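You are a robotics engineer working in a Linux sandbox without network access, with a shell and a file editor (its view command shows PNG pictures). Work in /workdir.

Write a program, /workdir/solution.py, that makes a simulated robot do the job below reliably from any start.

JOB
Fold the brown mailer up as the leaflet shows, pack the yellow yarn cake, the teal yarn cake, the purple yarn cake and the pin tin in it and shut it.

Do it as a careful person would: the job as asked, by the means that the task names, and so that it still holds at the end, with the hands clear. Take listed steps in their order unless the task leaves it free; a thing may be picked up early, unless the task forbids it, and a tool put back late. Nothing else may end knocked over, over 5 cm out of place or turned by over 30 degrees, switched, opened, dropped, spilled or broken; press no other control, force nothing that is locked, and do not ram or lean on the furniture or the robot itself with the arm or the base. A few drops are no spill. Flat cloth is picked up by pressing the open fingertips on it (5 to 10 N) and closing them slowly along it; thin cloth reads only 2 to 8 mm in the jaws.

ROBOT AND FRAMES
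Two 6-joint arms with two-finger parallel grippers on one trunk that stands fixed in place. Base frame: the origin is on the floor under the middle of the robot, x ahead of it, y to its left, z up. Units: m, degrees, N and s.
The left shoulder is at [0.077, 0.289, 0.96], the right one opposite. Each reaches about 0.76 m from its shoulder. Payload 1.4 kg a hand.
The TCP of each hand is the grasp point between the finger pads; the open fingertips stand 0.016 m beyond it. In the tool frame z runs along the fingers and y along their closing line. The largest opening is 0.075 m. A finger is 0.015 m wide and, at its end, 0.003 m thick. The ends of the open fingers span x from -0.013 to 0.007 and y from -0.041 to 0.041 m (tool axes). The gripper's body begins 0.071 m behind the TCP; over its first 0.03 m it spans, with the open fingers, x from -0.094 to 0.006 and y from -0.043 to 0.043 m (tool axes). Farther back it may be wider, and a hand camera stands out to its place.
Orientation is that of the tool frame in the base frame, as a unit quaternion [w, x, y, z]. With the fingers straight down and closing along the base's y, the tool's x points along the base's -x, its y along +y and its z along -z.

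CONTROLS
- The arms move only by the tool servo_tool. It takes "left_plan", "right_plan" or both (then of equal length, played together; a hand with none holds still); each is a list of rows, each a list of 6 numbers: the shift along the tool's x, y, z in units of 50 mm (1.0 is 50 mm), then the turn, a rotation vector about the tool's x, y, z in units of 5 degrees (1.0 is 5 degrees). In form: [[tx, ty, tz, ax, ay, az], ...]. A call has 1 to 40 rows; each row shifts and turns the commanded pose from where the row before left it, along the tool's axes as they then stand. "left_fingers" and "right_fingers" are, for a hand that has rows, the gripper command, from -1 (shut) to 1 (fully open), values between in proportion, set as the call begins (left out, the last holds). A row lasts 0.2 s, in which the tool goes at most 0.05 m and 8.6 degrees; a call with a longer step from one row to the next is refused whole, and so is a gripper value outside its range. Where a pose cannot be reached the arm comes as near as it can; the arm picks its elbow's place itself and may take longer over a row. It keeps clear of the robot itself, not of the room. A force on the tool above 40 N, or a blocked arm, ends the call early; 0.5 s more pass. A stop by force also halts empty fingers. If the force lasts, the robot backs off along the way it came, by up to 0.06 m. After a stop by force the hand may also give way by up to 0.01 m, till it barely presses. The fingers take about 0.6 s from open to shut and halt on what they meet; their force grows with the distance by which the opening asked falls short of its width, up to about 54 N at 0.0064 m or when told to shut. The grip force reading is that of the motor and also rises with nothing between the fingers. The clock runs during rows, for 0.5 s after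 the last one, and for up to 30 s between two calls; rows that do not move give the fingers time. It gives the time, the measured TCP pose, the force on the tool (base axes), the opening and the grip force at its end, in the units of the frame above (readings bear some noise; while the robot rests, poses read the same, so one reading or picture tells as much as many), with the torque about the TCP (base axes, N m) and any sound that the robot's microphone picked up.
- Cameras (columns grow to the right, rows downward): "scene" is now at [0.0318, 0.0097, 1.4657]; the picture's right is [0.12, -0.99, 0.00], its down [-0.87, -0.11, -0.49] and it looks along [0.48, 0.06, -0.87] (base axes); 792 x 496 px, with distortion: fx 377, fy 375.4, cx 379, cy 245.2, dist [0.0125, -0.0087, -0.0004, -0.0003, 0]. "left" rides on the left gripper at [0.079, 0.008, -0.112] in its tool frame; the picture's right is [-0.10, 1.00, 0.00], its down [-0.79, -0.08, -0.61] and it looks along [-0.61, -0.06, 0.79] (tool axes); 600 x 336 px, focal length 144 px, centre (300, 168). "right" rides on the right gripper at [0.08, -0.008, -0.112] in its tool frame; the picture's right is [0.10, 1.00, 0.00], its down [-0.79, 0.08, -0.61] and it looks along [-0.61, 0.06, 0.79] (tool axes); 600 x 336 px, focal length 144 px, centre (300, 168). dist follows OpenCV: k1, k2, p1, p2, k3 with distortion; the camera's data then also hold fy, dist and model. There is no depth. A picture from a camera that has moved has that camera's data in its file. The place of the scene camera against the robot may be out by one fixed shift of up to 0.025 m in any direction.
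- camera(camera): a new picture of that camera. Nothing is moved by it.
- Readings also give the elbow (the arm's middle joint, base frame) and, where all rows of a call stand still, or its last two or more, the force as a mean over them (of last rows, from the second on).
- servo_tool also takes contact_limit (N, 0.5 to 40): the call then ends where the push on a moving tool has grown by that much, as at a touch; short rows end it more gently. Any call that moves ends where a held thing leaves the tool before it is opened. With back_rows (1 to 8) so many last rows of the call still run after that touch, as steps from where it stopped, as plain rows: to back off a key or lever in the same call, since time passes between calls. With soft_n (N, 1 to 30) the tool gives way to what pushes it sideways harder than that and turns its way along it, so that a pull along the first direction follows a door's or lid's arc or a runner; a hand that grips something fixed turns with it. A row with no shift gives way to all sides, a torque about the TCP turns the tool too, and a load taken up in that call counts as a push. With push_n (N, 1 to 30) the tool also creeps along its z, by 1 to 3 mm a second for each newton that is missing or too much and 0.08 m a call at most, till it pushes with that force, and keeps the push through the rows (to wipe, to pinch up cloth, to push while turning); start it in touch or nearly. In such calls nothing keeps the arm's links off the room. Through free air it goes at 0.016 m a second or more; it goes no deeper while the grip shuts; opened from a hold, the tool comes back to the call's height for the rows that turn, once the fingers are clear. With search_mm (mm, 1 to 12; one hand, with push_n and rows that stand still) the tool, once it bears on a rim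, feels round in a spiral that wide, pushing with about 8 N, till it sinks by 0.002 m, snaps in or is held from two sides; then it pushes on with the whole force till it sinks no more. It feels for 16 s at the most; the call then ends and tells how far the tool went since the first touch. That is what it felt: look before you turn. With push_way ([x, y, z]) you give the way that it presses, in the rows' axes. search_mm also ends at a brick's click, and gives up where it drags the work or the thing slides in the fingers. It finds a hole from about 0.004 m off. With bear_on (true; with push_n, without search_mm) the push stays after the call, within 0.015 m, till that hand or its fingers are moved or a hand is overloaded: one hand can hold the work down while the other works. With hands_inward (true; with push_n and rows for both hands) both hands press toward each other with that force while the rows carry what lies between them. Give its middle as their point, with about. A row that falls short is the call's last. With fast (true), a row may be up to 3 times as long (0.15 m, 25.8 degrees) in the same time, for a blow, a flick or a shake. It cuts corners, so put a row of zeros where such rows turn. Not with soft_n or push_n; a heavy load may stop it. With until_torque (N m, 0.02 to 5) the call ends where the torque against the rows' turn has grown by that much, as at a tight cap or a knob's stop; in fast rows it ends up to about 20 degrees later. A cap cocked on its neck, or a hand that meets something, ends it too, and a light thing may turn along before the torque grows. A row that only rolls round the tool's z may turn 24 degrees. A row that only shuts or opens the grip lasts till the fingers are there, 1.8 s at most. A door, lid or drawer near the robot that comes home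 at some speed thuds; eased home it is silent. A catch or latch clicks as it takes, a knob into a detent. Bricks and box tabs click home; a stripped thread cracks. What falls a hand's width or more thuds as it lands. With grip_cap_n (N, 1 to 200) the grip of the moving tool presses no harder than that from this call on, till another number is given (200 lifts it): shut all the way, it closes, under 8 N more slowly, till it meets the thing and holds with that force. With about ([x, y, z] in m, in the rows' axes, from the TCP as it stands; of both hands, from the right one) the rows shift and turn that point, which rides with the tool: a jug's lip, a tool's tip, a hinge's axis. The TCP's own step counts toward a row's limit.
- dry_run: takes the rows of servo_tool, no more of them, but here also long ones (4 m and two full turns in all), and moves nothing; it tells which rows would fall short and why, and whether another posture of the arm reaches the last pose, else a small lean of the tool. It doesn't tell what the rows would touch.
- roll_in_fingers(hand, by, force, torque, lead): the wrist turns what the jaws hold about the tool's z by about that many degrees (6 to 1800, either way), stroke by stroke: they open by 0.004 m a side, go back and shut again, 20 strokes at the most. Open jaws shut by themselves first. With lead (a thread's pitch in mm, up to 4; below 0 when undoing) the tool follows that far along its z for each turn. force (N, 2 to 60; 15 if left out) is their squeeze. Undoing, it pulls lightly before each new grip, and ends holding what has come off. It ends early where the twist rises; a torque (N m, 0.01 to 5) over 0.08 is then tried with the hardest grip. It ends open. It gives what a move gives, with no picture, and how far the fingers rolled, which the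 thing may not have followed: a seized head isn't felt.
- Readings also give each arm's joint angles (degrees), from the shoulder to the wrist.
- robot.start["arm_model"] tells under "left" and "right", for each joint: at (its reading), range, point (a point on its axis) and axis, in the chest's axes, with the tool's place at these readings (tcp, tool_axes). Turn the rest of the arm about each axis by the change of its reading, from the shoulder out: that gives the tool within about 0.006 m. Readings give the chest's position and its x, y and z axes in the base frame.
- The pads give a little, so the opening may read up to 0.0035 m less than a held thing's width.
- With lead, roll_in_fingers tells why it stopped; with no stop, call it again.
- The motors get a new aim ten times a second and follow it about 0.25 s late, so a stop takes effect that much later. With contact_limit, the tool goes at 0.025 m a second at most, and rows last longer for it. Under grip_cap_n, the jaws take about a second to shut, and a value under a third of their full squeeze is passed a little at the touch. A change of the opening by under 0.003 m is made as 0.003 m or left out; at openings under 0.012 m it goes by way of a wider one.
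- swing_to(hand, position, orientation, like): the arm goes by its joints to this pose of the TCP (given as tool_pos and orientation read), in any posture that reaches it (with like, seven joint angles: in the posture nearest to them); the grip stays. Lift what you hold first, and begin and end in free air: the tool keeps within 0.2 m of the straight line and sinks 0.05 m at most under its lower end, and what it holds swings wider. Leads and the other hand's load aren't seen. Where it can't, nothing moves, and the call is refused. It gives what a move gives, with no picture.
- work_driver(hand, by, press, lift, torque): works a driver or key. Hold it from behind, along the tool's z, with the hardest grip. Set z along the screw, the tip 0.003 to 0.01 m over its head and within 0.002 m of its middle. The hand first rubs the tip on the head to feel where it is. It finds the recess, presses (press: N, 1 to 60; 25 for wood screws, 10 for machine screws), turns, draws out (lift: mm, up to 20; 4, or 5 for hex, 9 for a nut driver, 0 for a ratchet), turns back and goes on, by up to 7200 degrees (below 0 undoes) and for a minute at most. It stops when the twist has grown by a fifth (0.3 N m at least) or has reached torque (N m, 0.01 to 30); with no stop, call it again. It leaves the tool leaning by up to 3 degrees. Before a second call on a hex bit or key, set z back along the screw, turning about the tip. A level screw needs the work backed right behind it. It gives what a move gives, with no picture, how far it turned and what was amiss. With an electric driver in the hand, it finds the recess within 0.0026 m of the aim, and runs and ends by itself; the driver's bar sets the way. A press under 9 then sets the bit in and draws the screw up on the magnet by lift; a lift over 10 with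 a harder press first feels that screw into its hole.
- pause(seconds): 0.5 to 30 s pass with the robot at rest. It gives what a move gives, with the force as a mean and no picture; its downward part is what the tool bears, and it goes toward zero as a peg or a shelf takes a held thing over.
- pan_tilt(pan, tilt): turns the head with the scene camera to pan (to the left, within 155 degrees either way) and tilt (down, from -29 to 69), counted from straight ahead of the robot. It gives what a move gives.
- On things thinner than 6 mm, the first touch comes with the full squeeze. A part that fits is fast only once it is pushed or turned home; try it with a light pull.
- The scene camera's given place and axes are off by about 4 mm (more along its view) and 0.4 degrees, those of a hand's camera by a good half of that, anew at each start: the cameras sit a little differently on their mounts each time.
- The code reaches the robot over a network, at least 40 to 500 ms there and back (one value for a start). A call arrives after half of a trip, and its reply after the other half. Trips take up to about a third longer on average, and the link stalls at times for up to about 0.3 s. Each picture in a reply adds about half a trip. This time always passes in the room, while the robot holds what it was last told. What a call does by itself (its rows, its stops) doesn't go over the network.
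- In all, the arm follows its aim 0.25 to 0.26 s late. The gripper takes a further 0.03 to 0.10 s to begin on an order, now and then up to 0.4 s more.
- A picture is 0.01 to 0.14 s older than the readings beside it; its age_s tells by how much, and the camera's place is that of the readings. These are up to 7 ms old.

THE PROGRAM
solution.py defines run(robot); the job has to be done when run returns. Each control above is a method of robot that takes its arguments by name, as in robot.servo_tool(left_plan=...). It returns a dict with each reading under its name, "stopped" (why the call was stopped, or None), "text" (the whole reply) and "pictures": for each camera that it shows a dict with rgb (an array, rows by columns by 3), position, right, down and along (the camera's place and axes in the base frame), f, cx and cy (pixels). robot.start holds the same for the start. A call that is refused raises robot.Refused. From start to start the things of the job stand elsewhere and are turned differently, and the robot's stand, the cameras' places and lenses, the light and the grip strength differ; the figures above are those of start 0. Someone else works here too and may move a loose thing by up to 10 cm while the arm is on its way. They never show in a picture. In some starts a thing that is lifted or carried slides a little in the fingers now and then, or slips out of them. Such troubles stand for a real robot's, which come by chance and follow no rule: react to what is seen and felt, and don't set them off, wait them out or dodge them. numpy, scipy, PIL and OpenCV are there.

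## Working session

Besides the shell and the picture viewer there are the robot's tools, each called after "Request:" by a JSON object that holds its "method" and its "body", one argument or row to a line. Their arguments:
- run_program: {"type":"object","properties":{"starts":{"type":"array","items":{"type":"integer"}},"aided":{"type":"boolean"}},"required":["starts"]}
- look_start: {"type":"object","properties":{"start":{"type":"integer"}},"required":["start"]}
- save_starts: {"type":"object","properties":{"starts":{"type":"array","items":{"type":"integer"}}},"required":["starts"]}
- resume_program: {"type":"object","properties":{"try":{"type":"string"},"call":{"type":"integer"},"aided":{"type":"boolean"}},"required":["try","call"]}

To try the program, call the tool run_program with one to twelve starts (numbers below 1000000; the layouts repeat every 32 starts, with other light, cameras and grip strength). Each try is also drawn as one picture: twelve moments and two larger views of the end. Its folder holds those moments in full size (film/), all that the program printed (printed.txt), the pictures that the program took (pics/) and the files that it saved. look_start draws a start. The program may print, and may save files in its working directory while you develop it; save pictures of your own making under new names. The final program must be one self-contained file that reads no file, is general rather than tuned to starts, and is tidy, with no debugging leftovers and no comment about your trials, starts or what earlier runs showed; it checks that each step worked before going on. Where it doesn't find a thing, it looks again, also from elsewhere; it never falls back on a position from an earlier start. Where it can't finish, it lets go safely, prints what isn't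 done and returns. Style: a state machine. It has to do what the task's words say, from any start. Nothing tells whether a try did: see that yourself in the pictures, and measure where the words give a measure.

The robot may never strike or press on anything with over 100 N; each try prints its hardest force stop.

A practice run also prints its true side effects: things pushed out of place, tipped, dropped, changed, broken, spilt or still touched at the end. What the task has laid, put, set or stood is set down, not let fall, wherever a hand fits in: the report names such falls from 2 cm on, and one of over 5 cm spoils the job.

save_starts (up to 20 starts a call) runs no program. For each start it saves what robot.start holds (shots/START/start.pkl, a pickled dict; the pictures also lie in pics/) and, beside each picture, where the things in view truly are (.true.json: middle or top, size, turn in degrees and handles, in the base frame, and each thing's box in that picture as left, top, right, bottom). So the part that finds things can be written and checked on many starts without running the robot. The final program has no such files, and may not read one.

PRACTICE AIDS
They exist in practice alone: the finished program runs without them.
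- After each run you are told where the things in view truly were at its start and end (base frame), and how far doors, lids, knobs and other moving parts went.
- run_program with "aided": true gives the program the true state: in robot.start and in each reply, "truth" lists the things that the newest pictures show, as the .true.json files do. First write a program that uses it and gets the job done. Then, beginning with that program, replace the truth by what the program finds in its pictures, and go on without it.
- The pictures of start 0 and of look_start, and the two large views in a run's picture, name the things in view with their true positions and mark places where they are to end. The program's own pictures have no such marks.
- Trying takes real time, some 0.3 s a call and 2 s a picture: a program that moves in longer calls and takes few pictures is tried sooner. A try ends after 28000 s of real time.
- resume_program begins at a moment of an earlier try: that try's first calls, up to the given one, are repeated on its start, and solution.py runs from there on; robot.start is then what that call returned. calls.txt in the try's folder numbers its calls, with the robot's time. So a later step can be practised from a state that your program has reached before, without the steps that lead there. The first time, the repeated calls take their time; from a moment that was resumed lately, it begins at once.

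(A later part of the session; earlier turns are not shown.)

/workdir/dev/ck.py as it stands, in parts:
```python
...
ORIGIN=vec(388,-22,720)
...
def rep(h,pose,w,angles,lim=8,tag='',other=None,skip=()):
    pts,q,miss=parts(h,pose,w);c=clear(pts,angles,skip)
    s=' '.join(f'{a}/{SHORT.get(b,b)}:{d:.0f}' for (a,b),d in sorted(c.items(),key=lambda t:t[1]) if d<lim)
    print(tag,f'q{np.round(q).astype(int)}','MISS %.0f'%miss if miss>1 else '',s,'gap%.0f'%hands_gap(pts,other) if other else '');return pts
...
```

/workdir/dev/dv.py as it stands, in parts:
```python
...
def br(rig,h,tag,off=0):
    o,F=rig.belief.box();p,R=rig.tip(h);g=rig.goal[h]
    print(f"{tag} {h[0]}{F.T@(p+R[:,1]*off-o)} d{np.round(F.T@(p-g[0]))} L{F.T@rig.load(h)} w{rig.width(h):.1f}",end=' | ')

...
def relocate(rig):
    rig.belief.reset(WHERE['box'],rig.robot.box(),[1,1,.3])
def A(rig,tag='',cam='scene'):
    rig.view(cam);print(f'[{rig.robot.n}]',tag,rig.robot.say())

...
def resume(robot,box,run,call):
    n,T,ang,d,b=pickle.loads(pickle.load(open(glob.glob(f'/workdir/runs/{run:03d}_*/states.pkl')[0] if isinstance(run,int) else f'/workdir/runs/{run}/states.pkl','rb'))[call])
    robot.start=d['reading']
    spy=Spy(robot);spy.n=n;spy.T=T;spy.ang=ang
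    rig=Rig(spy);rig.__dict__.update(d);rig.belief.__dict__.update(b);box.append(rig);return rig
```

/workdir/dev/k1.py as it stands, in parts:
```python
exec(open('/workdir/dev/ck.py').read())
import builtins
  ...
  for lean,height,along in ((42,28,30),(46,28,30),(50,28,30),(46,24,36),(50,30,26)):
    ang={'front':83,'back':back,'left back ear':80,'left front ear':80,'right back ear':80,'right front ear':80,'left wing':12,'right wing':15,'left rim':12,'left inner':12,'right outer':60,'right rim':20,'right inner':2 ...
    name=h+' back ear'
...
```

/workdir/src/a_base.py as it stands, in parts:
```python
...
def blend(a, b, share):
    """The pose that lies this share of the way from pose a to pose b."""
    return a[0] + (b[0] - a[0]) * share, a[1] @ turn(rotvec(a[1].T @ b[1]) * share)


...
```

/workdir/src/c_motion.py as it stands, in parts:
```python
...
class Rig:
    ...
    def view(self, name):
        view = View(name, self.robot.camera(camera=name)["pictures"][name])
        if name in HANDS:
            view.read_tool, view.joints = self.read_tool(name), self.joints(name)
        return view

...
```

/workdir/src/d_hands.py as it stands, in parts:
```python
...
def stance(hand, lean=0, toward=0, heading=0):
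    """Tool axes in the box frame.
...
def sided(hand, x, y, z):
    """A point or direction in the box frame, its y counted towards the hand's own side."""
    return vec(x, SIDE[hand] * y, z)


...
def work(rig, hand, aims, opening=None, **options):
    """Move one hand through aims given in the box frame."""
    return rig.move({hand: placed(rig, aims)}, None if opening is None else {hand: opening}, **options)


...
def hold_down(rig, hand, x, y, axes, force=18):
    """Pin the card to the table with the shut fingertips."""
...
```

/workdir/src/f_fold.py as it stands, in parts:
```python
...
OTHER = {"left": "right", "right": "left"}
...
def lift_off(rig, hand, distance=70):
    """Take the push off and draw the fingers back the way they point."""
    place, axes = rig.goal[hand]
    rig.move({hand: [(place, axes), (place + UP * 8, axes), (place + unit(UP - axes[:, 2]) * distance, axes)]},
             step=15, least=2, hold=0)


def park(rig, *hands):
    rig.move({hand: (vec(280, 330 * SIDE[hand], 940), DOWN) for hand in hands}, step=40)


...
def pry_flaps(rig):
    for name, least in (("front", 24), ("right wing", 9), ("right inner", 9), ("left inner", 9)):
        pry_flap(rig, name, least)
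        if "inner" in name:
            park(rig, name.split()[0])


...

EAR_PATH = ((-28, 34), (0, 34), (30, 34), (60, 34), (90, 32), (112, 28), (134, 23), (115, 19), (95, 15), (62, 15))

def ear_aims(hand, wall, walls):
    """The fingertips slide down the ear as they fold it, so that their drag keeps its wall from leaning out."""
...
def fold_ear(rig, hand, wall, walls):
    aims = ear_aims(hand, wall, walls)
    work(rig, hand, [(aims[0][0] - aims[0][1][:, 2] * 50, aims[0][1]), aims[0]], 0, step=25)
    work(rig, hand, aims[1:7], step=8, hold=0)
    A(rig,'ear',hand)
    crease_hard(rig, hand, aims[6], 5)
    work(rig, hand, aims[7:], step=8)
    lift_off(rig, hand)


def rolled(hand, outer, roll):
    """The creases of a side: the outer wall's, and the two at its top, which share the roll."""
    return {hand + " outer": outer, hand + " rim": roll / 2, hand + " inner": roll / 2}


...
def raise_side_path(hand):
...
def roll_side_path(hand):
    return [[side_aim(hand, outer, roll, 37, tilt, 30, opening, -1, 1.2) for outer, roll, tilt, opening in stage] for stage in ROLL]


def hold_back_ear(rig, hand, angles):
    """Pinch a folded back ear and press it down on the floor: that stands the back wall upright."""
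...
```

View /workdir/dev/m.png

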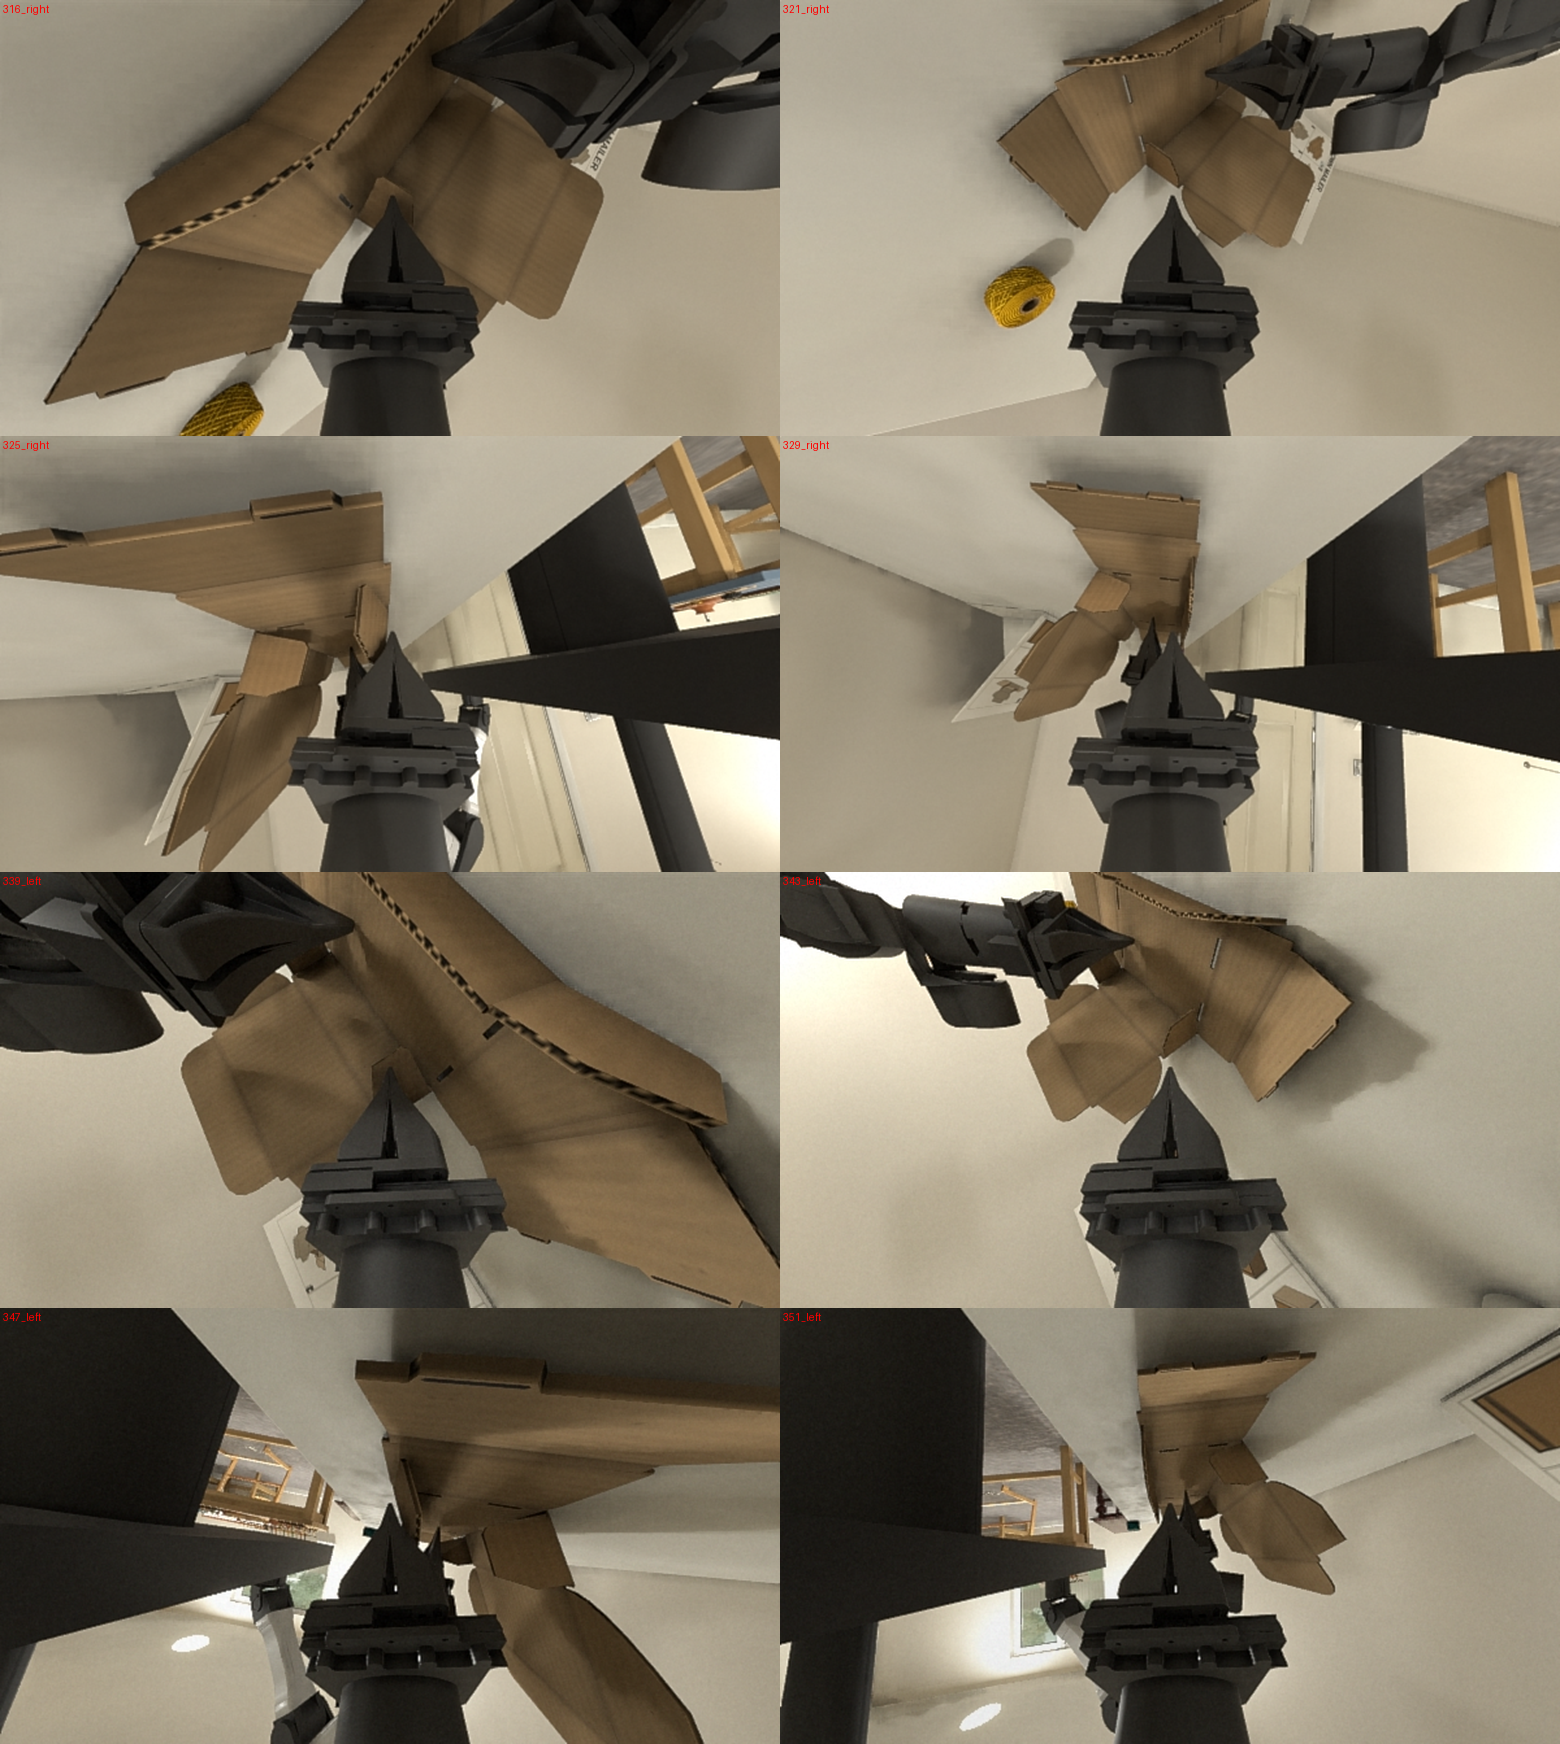

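```bash
cd /workdir; cat > solution.py <<'E'
exec(open('/workdir/dev/dv.py').read())
@dev
def run(robot,box):
    rig=resume(robot,box,61,270);relocate(rig)
    h='right';wall='front'
    walls={k:rig.robot.ang[k] for k in ('front','back')}
    aims = ear_aims(h, wall, walls)
    work(rig, h, [(aims[0][0] - aims[0][1][:, 2] * 50, aims[0][1]), aims[0]], 0, step=25);br(rig,h,'start');A(rig,'',h)
    for a,b in zip(aims[:3],aims[1:4]):
        for k in (.33,.67,1):
            work(rig,h,(*blend(a,b,k),b[2]),step=8);br(rig,h,k);A(rig,'',h)
E
cat > dev/k2.py <<'E'
exec(open('/workdir/dev/ck.py').read())
ORIGIN[:]=(396,-15,720)
h='right'
for (a,hh),aim in zip(EAR_PATH[:7],ear_aims(h,'front',{'front':86,'back':68})):
    ang={'front':86,'back':68,'right front ear':a,'right back ear':79,'right inner':20}
    rep(h,aim[:2],0,ang,8,f'{a}')
E
python3 dev/k2.py
```

```text
-28 q[ 29  14 159 -28  75 -56]  tip/Rfe:0 
0 q[ 25  15 156 -25  72 -59]  tip/Rfe:0 
30 q[ 17  19 147 -14  58 -65]  tip/Rfe:0 
60 q[ 13  27 132   4  48 -70]  tip/Rfe:0 
90 q[ 13  37 115  25  42 -75]  tip/Rfe:0 
112 q[ 15  38 115  22  42 -72]  tip/Rfe:0 
134 q[ 18  38 116  17  43 -68]  tip/Rfe:0 fing/Rfe:6 
```

Request:
{"method": "resume_program", "body": {
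  "try": "061_start12",
  "call": 270,
  "aided": true
}}

```text
start 12: the program ran to its end; ended at 614 s after 20 calls; force stops 0; side effects: yarn box is still touched; yarn box right front ear is still touched; picture: runs/062_start12/film.png
truly, at the start (base frame, m): brown mailer middle [0.384, -0.015, 0.721], turned -78.0 degrees; yellow yarn cake middle [0.503, -0.303, 0.734], turned 29.0 degrees; brown mailer inside top [0.388, -0.015, 0.723], turned -78.0 degrees; teal yarn cake middle [0.309, -0.266, 0.734], turned -35.0 degrees; purple yarn cake middle [0.41, 0.251, 0.734], turned -152.0 degrees; pin tin middle [0.492, 0.182, 0.73], turned 15.0 degrees; brown mailer right front ear middle [0.33, -0.147, 0.721], turned to -0.0 degrees (shut 90.0, open 0.0); brown mailer right wall top middle [0.415, -0.167, 0.721], turned to 0.0 degrees (shut 90.0, open 0.0); brown mailer right inner wall middle [0.421, -0.196, 0.721], turned to 0.0 degrees (shut 90.0, open 0.0); brown mailer right outer wall middle [0.409, -0.138, 0.721], turned to -0.0 degrees (shut 90.0, open 0.0); brown mailer right back ear middle [0.485, -0.116, 0.721], turned to 0.0 degrees (shut 90.0, open 0.0); brown mailer front wall middle [0.305, -0.031, 0.721], turned to 0.0 degrees (shut 90.0, open 0.0); brown mailer back wall middle [0.463, 0.001, 0.721], turned to -0.0 degrees (shut 90.0, open 0.0); brown mailer right lid wing middle [0.562, -0.087, 0.721], turned to 0.0 degrees (shut 90.0, open 0.0); brown mailer lid middle [0.54, 0.016, 0.721], turned to -0.0 degrees (shut 90.0, open 0.0); brown mailer left front ear middle [0.283, 0.085, 0.721], turned to -0.0 degrees (shut 90.0, open 0.0)
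truly, at the end (base frame, m): brown mailer middle [0.396, -0.015, 0.721], turned -86.0 degrees; yellow yarn cake middle [0.47, -0.289, 0.734], turned 30.0 degrees; brown mailer inside top [0.4, -0.015, 0.723], turned -86.0 degrees; teal yarn cake middle [0.284, -0.328, 0.734], turned -35.0 degrees; purple yarn cake middle [0.301, 0.33, 0.734], turned -152.0 degrees; pin tin middle [0.401, 0.39, 0.73], turned 14.0 degrees; brown mailer right front ear middle [0.362, -0.134, 0.746], turned to 23.7 degrees (shut 90.0, open 0.0); brown mailer right outer wall middle [0.404, -0.14, 0.721], turned to -0.0 degrees (shut 90.0, open 0.0); brown mailer right wall top middle [0.406, -0.17, 0.721], turned to -0.0 degrees (shut 90.0, open 0.0); brown mailer right inner wall middle [0.408, -0.198, 0.73], turned to 19.1 degrees (shut 90.0, open 0.0); brown mailer left outer wall middle [0.387, 0.109, 0.722], turned to 0.1 degrees (shut 90.0, open 0.0); brown mailer front wall middle [0.345, -0.019, 0.748], turned to 95.9 degrees (shut 90.0, open 0.0); brown mailer back wall middle [0.46, -0.011, 0.746], turned to 67.9 degrees (shut 90.0, open 0.0); brown mailer left front ear middle [0.332, 0.099, 0.747], turned to -10.7 degrees (shut 90.0, open 0.0); brown mailer left back ear middle [0.452, 0.107, 0.745], turned to -0.9 degrees (shut 90.0, open 0.0); brown mailer right back ear middle [0.444, -0.112, 0.753], turned to 78.6 degrees (shut 90.0, open 0.0)
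truly, parts that move: brown mailer right front ear turns from 90 (shut) to 0 (open) degrees: -0 at the start, -10.7 to 23.7 on the way, 23.7 at the end; brown mailer right wall top turns from 90 (shut) to 0 (open) degrees: 0 at the start, -0.2 to 0 on the way, -0 at the end; brown mailer right inner wall turns from 90 (shut) to 0 (open) degrees: 0 at the start, 0 to 19.1 on the way, 19.1 at the end; brown mailer right outer wall turns from 90 (shut) to 0 (open) degrees: -0 at the start, -0 to 0.2 on the way, -0 at the end; brown mailer right back ear turns from 90 (shut) to 0 (open) degrees: 0 at the start, -0.9 to 134.9 on the way, 78.6 at the end; brown mailer front wall turns from 90 (shut) to 0 (open) degrees: 0 at the start, 0 to 95.9 on the way, 95.9 at the end; brown mailer back wall turns from 90 (shut) to 0 (open) degrees: -0 at the start, -0 to 74 on the way, 67.9 at the end; brown mailer right lid wing turns from 90 (shut) to 0 (open) degrees: 0 at the start, 0 to 14.5 on the way, 14.5 at the end
start r[ -81.1 -127.5   33.3] d[-1. -2. -1.] L[ 2.3  1.8 -4.7] w0.0 | [272]  box[396. -15.   4.] z1 t0 front:86 back:68 Lfe:-11 Lbe:-1 Ri:19 Rfe:-11
0.33 r[ -75.  -128.2   34.7] d[-1. -0.  0.] L[ 2.   1.4 -4.7] w0.0 | [274]  box[396. -15.   4.] z1 t0 front:86 back:68 Lfe:-11 Lbe:-1 Ri:19 Rfe:-11
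0.67 r[ -67.8 -131.    34.6] d[-0. -1. -0.] L[ 1.6  1.1 -3.6] w0.0 | [276]  box[396. -15.   4.] z1 t0 front:86 back:68 Lfe:-11 Lbe:-1 Ri:19 Rfe:-8
1 r[ -63.2 -132.7   34.8] d[-2.  0. -0.] L[ 1.9  1.  -3.5] w0.0 | [278]  box[396. -15.   4.] z1 t0 front:86 back:68 Lfe:-11 Lbe:-1 Ri:19 Rfe:-3
0.33 r[ -54.6 -132.8   34.8] d[ 0. -0. -1.] L[ 1.3  0.9 -2. ] w0.0 | [280]  box[396. -15.   4.] z1 t0 front:87 back:68 Lfe:-11 Lbe:-1 Ri:19 Rfe:9
0.67 r[ -51.  -132.2   34.1] d[-2. -0. -2.] L[ 0.6  0.3 -0.3] w0.0 | [282]  box[396. -15.   4.] z1 t0 front:91 back:68 Lfe:-11 Lbe:-1 Ri:19 Rfe:11
1 r[ -46.3 -131.6   33.6] d[-4. -1. -3.] L[ 0.  -0.5  2.2] w0.0 | [284]  box[396. -15.   4.] z1 t0 front:95 back:68 Lfe:-11 Lbe:-1 Ri:19 Rfe:15 Rbe:79
0.33 r[ -42.8 -128.7   33.7] d[-5. -1. -3.] L[0.5 0.4 1.3] w0.0 | [286]  box[396. -15.   4.] z1 t0 front:96 back:68 Lfe:-11 Lbe:-1 Ri:19 Rfe:22 Rbe:79
0.67 r[ -42.4 -126.5   32.2] d[-10.  -3.  -5.] L[0.8 0.5 1.5] w0.0 | [288]  box[396. -15.   4.] z1 t0 front:96 back:68 Lfe:-11 Lbe:-1 Ri:19 Rfe:24 Rbe:79
1 r[ -42.8 -124.8   31. ] d[-16.  -5.  -6.] L[1.8 1.1 1.6] w0.0 | [290]  box[396. -15.   4.] z1 t0 front:96 back:68 Lfe:-11 Lbe:-1 Ri:19 Rfe:24 Rbe:79
END call 290
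```

```bash
cd /workdir; python3 - <<'E'
s=open('src/f_fold.py').read()
s=s.replace("EAR_PATH = ((-28, 34), (0, 34), (30, 34), (60, 34), (90, 32), (112, 28), (134, 23), (115, 19), (95, 15), (62, 15))",
"EAR_PATH = ((-28, 13), (0, 13), (30, 14), (60, 16), (90, 18), (112, 17), (134, 14), (115, 12), (95, 11), (62, 12))")
s=s.replace("""    A(rig,'ear',hand)
""","""    A(rig,'ear',hand)
""")
open('src/f_fold.py','w').write(s)
E
python3 dev/k2.py
cat > solution.py <<'E'
exec(open('/workdir/dev/dv.py').read())
@dev
def run(robot,box):
    rig=resume(robot,box,61,270);relocate(rig)
    for h in ('right','left'):
        o=OTHER[h]
        if h=='left':hold_down(rig,o,5,45,stance(o,35,90,90))
        for wall in ('back','front')[h=='right':]:
            walls={k:rig.robot.ang[k] for k in ('front','back')}
            fold_ear(rig,h,wall,walls);A(rig,wall,h)
        lift_off(rig,o);park(rig,*HANDS);A(rig,h);relocate(rig)
E
```

```text
-28 q[ 29  22 159 -36  75 -56]  tip/Rfe:0 fing/Rfe:1 
0 q[ 25  22 156 -32  72 -59]  tip/Rfe:0 fing/Rfe:2 
30 q[ 17  25 147 -19  58 -65]  tip/Rfe:0 fing/Rfe:0 
60 q[ 13  31 132   0  48 -70]  tip/Rfe:0 fing/Rfe:2 
90 q[ 13  39 114  23  42 -75]  tip/Rfe:0 fing/Rfe:3 
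112 q[ 15  40 114  20  42 -72]  tip/Rfe:0 fing/Rfe:3 
134 q[ 18  40 116  16  43 -68]  tip/Rfe:0 fing/Rfe:3 
```

Request:
{"method": "resume_program", "body": {
  "try": "061_start12",
  "call": 270,
  "aided": true
}}

```text
start 12: the program ran to its end; ended at 683 s after 30 calls; force stops 0; side effects: none; picture: runs/063_start12/film.png
truly, at the start (base frame, m): brown mailer middle [0.384, -0.015, 0.721], turned -78.0 degrees; yellow yarn cake middle [0.503, -0.303, 0.734], turned 29.0 degrees; brown mailer inside top [0.388, -0.015, 0.723], turned -78.0 degrees; teal yarn cake middle [0.309, -0.266, 0.734], turned -35.0 degrees; purple yarn cake middle [0.41, 0.251, 0.734], turned -152.0 degrees; pin tin middle [0.492, 0.182, 0.73], turned 15.0 degrees; brown mailer right front ear middle [0.33, -0.147, 0.721], turned to -0.0 degrees (shut 90.0, open 0.0); brown mailer right wall top middle [0.415, -0.167, 0.721], turned to 0.0 degrees (shut 90.0, open 0.0); brown mailer right inner wall middle [0.421, -0.196, 0.721], turned to 0.0 degrees (shut 90.0, open 0.0); brown mailer right outer wall middle [0.409, -0.138, 0.721], turned to -0.0 degrees (shut 90.0, open 0.0); brown mailer right back ear middle [0.485, -0.116, 0.721], turned to 0.0 degrees (shut 90.0, open 0.0); brown mailer front wall middle [0.305, -0.031, 0.721], turned to 0.0 degrees (shut 90.0, open 0.0); brown mailer back wall middle [0.463, 0.001, 0.721], turned to -0.0 degrees (shut 90.0, open 0.0); brown mailer right lid wing middle [0.562, -0.087, 0.721], turned to 0.0 degrees (shut 90.0, open 0.0); brown mailer lid middle [0.54, 0.016, 0.721], turned to -0.0 degrees (shut 90.0, open 0.0); brown mailer left front ear middle [0.283, 0.085, 0.721], turned to -0.0 degrees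 (shut 90.0, open 0.0)
truly, at the end (base frame, m): brown mailer middle [0.396, -0.016, 0.721], turned -86.0 degrees; yellow yarn cake middle [0.47, -0.289, 0.734], turned 30.0 degrees; brown mailer inside top [0.4, -0.015, 0.723], turned -86.0 degrees; teal yarn cake middle [0.284, -0.328, 0.734], turned -35.0 degrees; purple yarn cake middle [0.301, 0.33, 0.734], turned -152.0 degrees; pin tin middle [0.401, 0.39, 0.73], turned 14.0 degrees; brown mailer right inner wall middle [0.408, -0.198, 0.73], turned to 19.1 degrees (shut 90.0, open 0.0); brown mailer left inner wall middle [0.384, 0.166, 0.732], turned to 23.9 degrees (shut 90.0, open 0.0); brown mailer right front ear middle [0.367, -0.117, 0.75], turned to 79.3 degrees (shut 90.0, open 0.0); brown mailer right wall top middle [0.406, -0.17, 0.722], turned to -0.2 degrees (shut 90.0, open 0.0); brown mailer left wall top middle [0.386, 0.139, 0.722], turned to -0.2 degrees (shut 90.0, open 0.0); brown mailer right outer wall middle [0.404, -0.14, 0.722], turned to 0.1 degrees (shut 90.0, open 0.0); brown mailer left front ear middle [0.354, 0.082, 0.75], turned to 77.9 degrees (shut 90.0, open 0.0); brown mailer right lid wing middle [0.492, -0.115, 0.822], turned to 14.4 degrees (shut 90.0, open 0.0); brown mailer left lid wing middle [0.483, 0.097, 0.82], turned to 0.0 degrees (shut 90.0, open 0.0); brown mailer left outer wall middle [0.388, 0.109, 0.722], turned to 0.1 degrees (shut 90.0, open 0.0)
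truly, parts that move: brown mailer right front ear turns from 90 (shut) to 0 (open) degrees: -0 at the start, -10.7 to 135.6 on the way, 79.3 at the end; brown mailer right wall top turns from 90 (shut) to 0 (open) degrees: 0 at the start, -0.2 to 0 on the way, -0.2 at the end; brown mailer right inner wall turns from 90 (shut) to 0 (open) degrees: 0 at the start, 0 to 19.1 on the way, 19.1 at the end; brown mailer right outer wall turns from 90 (shut) to 0 (open) degrees: -0 at the start, -0 to 0.2 on the way, 0.1 at the end; brown mailer right back ear turns from 90 (shut) to 0 (open) degrees: 0 at the start, 0 to 78.6 on the way, 78.5 at the end; brown mailer front wall turns from 90 (shut) to 0 (open) degrees: 0 at the start, 0 to 86.3 on the way, 80.9 at the end; brown mailer back wall turns from 90 (shut) to 0 (open) degrees: -0 at the start, -0 to 68.1 on the way, 68.1 at the end; brown mailer right lid wing turns from 90 (shut) to 0 (open) degrees: 0 at the start, 0 to 14.5 on the way, 14.4 at the end
[273] ear box[396. -15.   4.] z1 t0 front:81 back:68 Lfe:-11 Lbe:-1 Rfe:135 Rbe:79
  lag -4.5 [-0.1  0.6  0. ]
[277] front box[396. -15.   4.] z1 t0 front:81 back:68 Lfe:-11 Lbe:-1 Ri:19 Rfe:79
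[280] right box[396. -15.   4.] z1 t0 Li:24 Lfe:-11 Ri:19 Rfe:79 Rw:14
[286] ear box[396. -15.   4.] z1 t0 front:81 back:68 Lfe:-11 Lbe:140 Rfe:79 Rbe:79
  lag -4.5 [-0.8  1.5  1.4]
[290] back box[396. -16.   4.] z1 t0 front:81 back:68 Li:24 Lbe:82 Rfe:79 Rbe:79
[293] ear box[396. -16.   4.] z1 t0 front:81 back:68 Lfe:133 Lbe:82 Rfe:79 Rbe:78
  lag -2.0 [-0.3 -0.8 -0.3]
[297] front box[396. -16.   4.] z1 t0 front:81 back:68 Li:24 Lfe:78 Rfe:79 Rbe:78
[300] left box[396. -16.   4.] z1 t0 Li:24 Lfe:78 Ri:19 Rfe:79 Rw:14
END call 300
```

```bash
cd /workdir; cat > solution.py <<'E'
exec(open('/workdir/dev/dv.py').read())
@dev
def run(robot,box):
    rig=resume(robot,box,63,300);relocate(rig)
    h='right';o=OTHER[h]
    u,r,l=raise_side_path(h)
    work(rig,h,u[0],60,step=30)
    hold_back_ear(rig,o,rig.robot.ang);relocate(rig)
    work(rig,h,u[1],step=10);work(rig,h,u[2],step=6);A(rig,'under',h)
    for p in r: work(rig,h,p,step=8,hold=1)
    work(rig,h,r[-1],hold=20);br(rig,h,'raised');A(rig,'',o)
    work(rig,h,l,step=10);lift_off(rig,h);A(rig,'left',h)
    P=roll_side_path(h)
    work(rig,h,(P[0][0][0]-P[0][0][1][:,2]*20,P[0][0][1]),48,step=15)
    for st,ps in zip(ROLL,P):
        for s,p in zip(st,ps): work(rig,h,p,s[3],step=8,hold=1);br(rig,h,s[:2]);A(rig,'',h)
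    rig.view('scene');rig.view(o)
    p=(sided(h,-8,94.8,20),stance(h,30))
    work(rig,h,p,0,grip_cap_n=15,hold=8);br(rig,h,'crimp');A(rig,'',h);rig.view('scene')
    work(rig,h,p,40,grip_cap_n=200,hold=4);A(rig,'open',h)
    lift_off(rig,h);A(rig,'end',h);A(rig,'end',o)
E
```

```text
(no output)
```

Request:
{"method": "resume_program", "body": {
  "try": "063_start12",
  "call": 300,
  "aided": true
}}

```text
start 12: the program ran to its end; ended at 763 s after 52 calls; force stops 0; side effects: yarn box left back ear is still touched; yarn box right inner is still touched; picture: runs/064_start12/film.png
truly, at the start (base frame, m): brown mailer middle [0.384, -0.015, 0.721], turned -78.0 degrees; yellow yarn cake middle [0.503, -0.303, 0.734], turned 29.0 degrees; brown mailer inside top [0.388, -0.015, 0.723], turned -78.0 degrees; teal yarn cake middle [0.309, -0.266, 0.734], turned -35.0 degrees; purple yarn cake middle [0.41, 0.251, 0.734], turned -152.0 degrees; pin tin middle [0.492, 0.182, 0.73], turned 15.0 degrees; brown mailer right front ear middle [0.33, -0.147, 0.721], turned to -0.0 degrees (shut 90.0, open 0.0); brown mailer right wall top middle [0.415, -0.167, 0.721], turned to 0.0 degrees (shut 90.0, open 0.0); brown mailer right inner wall middle [0.421, -0.196, 0.721], turned to 0.0 degrees (shut 90.0, open 0.0); brown mailer right outer wall middle [0.409, -0.138, 0.721], turned to -0.0 degrees (shut 90.0, open 0.0); brown mailer right back ear middle [0.485, -0.116, 0.721], turned to 0.0 degrees (shut 90.0, open 0.0); brown mailer front wall middle [0.305, -0.031, 0.721], turned to 0.0 degrees (shut 90.0, open 0.0); brown mailer back wall middle [0.463, 0.001, 0.721], turned to -0.0 degrees (shut 90.0, open 0.0); brown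 mailer right lid wing middle [0.562, -0.087, 0.721], turned to 0.0 degrees (shut 90.0, open 0.0); brown mailer lid middle [0.54, 0.016, 0.721], turned to -0.0 degrees (shut 90.0, open 0.0); brown mailer left front ear middle [0.283, 0.085, 0.721], turned to -0.0 degrees (shut 90.0, open 0.0)
truly, at the end (base frame, m): brown mailer middle [0.396, 0.015, 0.721], turned -90.0 degrees; yellow yarn cake middle [0.481, -0.271, 0.734], turned 28.0 degrees; brown mailer inside top [0.4, 0.015, 0.723], turned -90.0 degrees; teal yarn cake middle [0.284, -0.328, 0.734], turned -35.0 degrees; purple yarn cake middle [0.301, 0.33, 0.734], turned -152.0 degrees; pin tin middle [0.401, 0.39, 0.73], turned 14.0 degrees; brown mailer left back ear middle [0.426, 0.106, 0.746], turned to 100.7 degrees (shut 90.0, open 0.0); brown mailer right inner wall middle [0.396, -0.134, 0.786], turned to 24.2 degrees (shut 90.0, open 0.0); brown mailer left front ear middle [0.361, 0.115, 0.75], turned to 77.8 degrees (shut 90.0, open 0.0); brown mailer left outer wall middle [0.397, 0.14, 0.722], turned to 0.6 degrees (shut 90.0, open 0.0); brown mailer right wall top middle [0.396, -0.126, 0.758], turned to 12.4 degrees (shut 90.0, open 0.0); brown mailer left lid wing middle [0.447, 0.121, 0.828], turned to 0.0 degrees (shut 90.0, open 0.0); brown mailer right lid wing middle [0.443, -0.091, 0.828], turned to 9.1 degrees (shut 90.0, open 0.0); brown mailer left wall top middle [0.397, 0.17, 0.722], turned to -0.2 degrees (shut 90.0, open 0.0); brown mailer right front ear middle [0.361, -0.084, 0.75], turned to 79.3 degrees (shut 90.0, open 0.0); brown mailer right outer wall middle [0.396, -0.104, 0.739], turned to 39.8 degrees (shut 90.0, open 0.0)
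truly, parts that move: brown mailer right front ear turns from 90 (shut) to 0 (open) degrees: -0 at the start, -10.7 to 135.6 on the way, 79.3 at the end; brown mailer right wall top turns from 90 (shut) to 0 (open) degrees: 0 at the start, -0.2 to 25.5 on the way, 12.4 at the end; brown mailer right inner wall turns from 90 (shut) to 0 (open) degrees: 0 at the start, 0 to 40.4 on the way, 24.2 at the end; brown mailer right outer wall turns from 90 (shut) to 0 (open) degrees: -0 at the start, -0 to 52 on the way, 39.8 at the end; brown mailer right back ear turns from 90 (shut) to 0 (open) degrees: 0 at the start, 0 to 88 on the way, 88 at the end; brown mailer front wall turns from 90 (shut) to 0 (open) degrees: 0 at the start, 0 to 86.3 on the way, 80.6 at the end; brown mailer back wall turns from 90 (shut) to 0 (open) degrees: -0 at the start, -0 to 92.6 on the way, 92.6 at the end; brown mailer right lid wing turns from 90 (shut) to 0 (open) degrees: 0 at the start, 0 to 33.9 on the way, 9.1 at the end
pinch l[44.4 94.5 44.1] d[ 5. -4.  4.] L[ 0.5 -0.3 -1.7] w2.4 | [307]  box[397. -21.   5.] z2 t0 back:68 Li:24 Lfe:78 Lbe:81 Ri:19
down l[26.3 89.4 33.6] d[ 1. -6.  3.] L[ 1.6 -0.1 -9.1] w2.4 | [309]  box[399. -22.   5.] z1 t0 back:92 Li:24 Lfe:78 Lbe:89 Ri:19
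[312] under box[399. -22.   5.] z1 t0 Li:24 Lfe:78 Lbe:89 Ri:19 Rfe:79
raised r[  9.4 -70.5 101. ] d[ 17. -20.   8.] L[ 4.9 14.1 -7.5] w60.5 | [320]  box[388.  28.  -6.] z1 t0 back:91 Lo:1 Lfe:78 Lbe:109 Rr:7 Ri:28 Rbe:88 Rw:21
[323] left box[387.  21.  -6.] z1 t0 front:81 back:93 lid:-1 Lo:1 Li:24 Lfe:78 Lbe:106 Ri:21
(38, 34) r[ -10.9 -171.3   56.5] d[-3.  5.  3.] L[0.8 0.3 0.1] w47.6 | [326]  box[387.  21.  -6.] z1 t0 back:93 lid:-1 Lo:1 Li:24 Lfe:78 Lbe:106 Rr:1 Ri:21
(55, 44) r[  -9.8 -142.6   71.7] d[-2.  4.  2.] L[0.1 0.  0.1] w47.6 | [328]  box[387.  21.  -6.] z1 t0 back:93 Lo:1 Li:24 Lfe:78 Lbe:106 Rr:1 Ri:21 Rw:13
(75, 56) r[ -10.  -107.7   73.4] d[-2.  1. -0.] L[ 0.2  0.7 -0.5] w47.6 | [330]  box[387.  21.  -6.] z1 t0 Lo:1 Lfe:78 Lbe:106 Ro:33 Rr:1 Ri:21 Rbe:88 Rw:13
(88, 70) r[-12.2 -92.2  61.4] d[-4. -7. -4.] L[ 2.5  3.9 -4.7] w47.6 | [332]  box[387.  21.  -6.] z1 t0 Lo:1 Lfe:78 Lbe:106 Ro:37 Rr:2 Ri:21 Rfe:79 Rbe:88 Rw:13
(88, 92) r[ -6.3 -96.9  52.8] d[  2. -15.  -2.] L[  3.8   5.6 -10.4] w47.3 | [334]  box[396.  15.   0.] z1 t0 Lo:1 Lfe:78 Lbe:101 Ro:37 Rr:2 Ri:22 Rfe:79 Rbe:88 Rw:34
(88, 112) r[-11.8 -87.8  40.1] d[-4. -7. -4.] L[ 0.4  0.8 -1.3] w43.4 | [336]  box[396.  15.   0.] z1 t0 Lo:1 Lfe:78 Lbe:101 Ro:41 Rr:4 Ri:27 Rfe:79 Rbe:88 Rw:14
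(88, 130) r[ -4.  -90.7  37.7] d[ 4. -8.  2.] L[ 0.2  0.8 -2.9] w40.3 | [338]  box[396.  15.   0.] z1 t0 Lo:1 Lfe:78 Lbe:101 Ro:44 Rr:4 Ri:26 Rfe:79 Rbe:88 Rw:11
(89, 148) r[ -0.2 -93.9  30.2] d[ 8. -8.  3.] L[-0.8  0.6 -1.4] w31.5 | [340]  box[396.  15.   0.] z1 t0 Lo:1 Lfe:78 Lbe:101 Ro:43 Rr:6 Ri:32 Rfe:79 Rbe:88
(90, 163) r[ -0.5 -98.5  26.4] d[ 8. -9.  5.] L[ 0.5  0.9 -3.4] w21.7 | [342]  box[396.  15.   0.] z1 t0 Lo:1 Lfe:78 Lbe:101 Ro:38 Rr:12 Ri:40 Rfe:79 Rbe:88
crimp r[ -0.2 -98.8  25.7] d[ 8. -4.  6.] L[ 3.3  2.3 -9.2] w18.9 | [346]  box[396.  15.   0.] z1 t0 Lo:1 Lfe:78 Lbe:101 Ro:36 Rr:25 Ri:33 Rfe:79 Rbe:88
[349] open box[396.  15.   0.] z1 t0 Lo:1 Lfe:78 Lbe:101 Ro:34 Rr:17 Ri:33 Rfe:79 Rbe:88
[351] end box[396.  15.   0.] z1 t0 Lo:1 Lfe:78 Lbe:101 Ro:40 Rr:12 Ri:24 Rfe:79 Rw:9
[352] end box[396.  15.   0.] z1 t0 Lo:1 Lfe:78 Lbe:101 Ro:40 Rr:12 Ri:24 Rfe:79 Rw:9
END call 352
```

```bash
cd /workdir; ls runs/064_start12/pics | grep png | tr '\n' ' '; python3 dev/mont.py 64 3 0.85 right:0:4 left:0:3 scene:0:2; cat > dev/k2.py <<'E'
exec(open('/workdir/dev/ck.py').read())
ORIGIN[:]=(396,-15,720)
h='right'
base={'front':81,'back':92,'right front ear':80,'right back ear':80,'right wing':14}
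u,r,l=raise_side_path(h)
for p in u: rep(h,p[:2],60,{**base,'right inner':20},8,'under')
for p,(a,b) in zip(r,((10, 22), (25, 28), (45, 36), (68, 46), (88, 60), (88, 90))): rep(h,p[:2],60,{**base,**rolled(h,a,b)},8,f'{a},{b}')
for st,ps in zip(ROLL,roll_side_path(h)):
    for s,p in zip(st,ps): rep(h,p[:2],s[3],{**base,**rolled(h,*s[:2])},8,f'roll {s}')
E
python3 dev/k2.py
```

```text
358_scene.png 365_left.png 367_left.png 370_right.png 379_left.png 382_right.png 385_right.png 387_right.png 389_right.png 391_right.png 393_right.png 395_right.png 397_right.png 399_right.png 401_right.png 402_scene.png 403_left.png 405_right.png 406_scene.png 408_right.png 410_right.png 411_left.png /workdir/runs/064_start12 (2019, 1263) 9
under q[-17  39 123  11  27  -1]   
under q[-16  46 123   1  27   1]   
under q[-10  45 129 -13  28  13]  fing/Ri:3 tip/Ri:3 
10,22 q[ -9  40 130 -12  29  15]  tip/Ri:0 fing/Ri:1 
25,28 q[ -7  35 132 -11  29  19]  tip/Ri:0 fing/Ri:6 
45,36 q[ -2  28 137 -20  33  29]  tip/Ri:0 
68,46 q[  5  25 143 -37  40  43]  tip/Ri:0 
88,60 q[ 13  28 147 -52  49  53]  tip/Ri:0 
88,90 q[ 15  33 146 -56  51  54]  tip/Ri:0 fing/Ri:4 
roll (38, 34, 50, 48) q[ -6  30 145 -33  45  24]  tip/Ri:0 fing/Ri:5 
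roll (55, 44, 48, 48) q[  1  25 147 -33  51  30]  tip/Ri:0 
roll (75, 56, 42, 48) q[ 11  21 146 -30  62  34]  tip/Ri:0 
roll (88, 70, 32, 48) q[ 21  20 141 -22  75  35]  tip/Ri:0 tip/Ro:3 tip/Rfe:4 tip/Rr:5 
roll (88, 92, 22, 48) q[ 26  21 137 -14  86  34]  tip/Rfe:0 tip/Ri:0 tip/Ro:2 tip/Rr:6 fing/Rr:7 fing/Ro:7 
roll (88, 112, 15, 45) q[ 30  23 133 -10  93  33]  tip/Rfe:0 tip/Ri:0 tip/Ro:1 fing/Rw:2 fing/Rfe:3 fing/Ro:4 body/Rw:5 fing/Rr:6 tip/Rr:7 
roll (88, 130, 8, 40) q[ 33  26 130  -5 100  32]  tip/Rfe:0 tip/Ri:0 body/Rw:1 fing/Rfe:1 tip/Ro:2 fing/Rw:3 fing/Ro:3 fing/Rr:5 tip/Rr:6 tip/Rbe:6 
roll (89, 148, 3, 31) q[ 35  29 127  -3 104  32]  tip/Rfe:0 fing/Rfe:0 body/Rw:0 tip/Ri:0 tip/Ro:1 fing/Rw:1 fing/Ro:1 fing/Rr:3 tip/Rbe:5 fing/Ri:7 
roll (90, 163, 0, 22) q[ 35  30 126  -1 107  32]  tip/Rfe:0 fing/Rfe:0 tip/Ri:0 body/Rw:0 fing/Ro:1 tip/Ro:1 fing/Rw:2 fing/Rr:2 fing/Ri:4 tip/Rbe:5 
```

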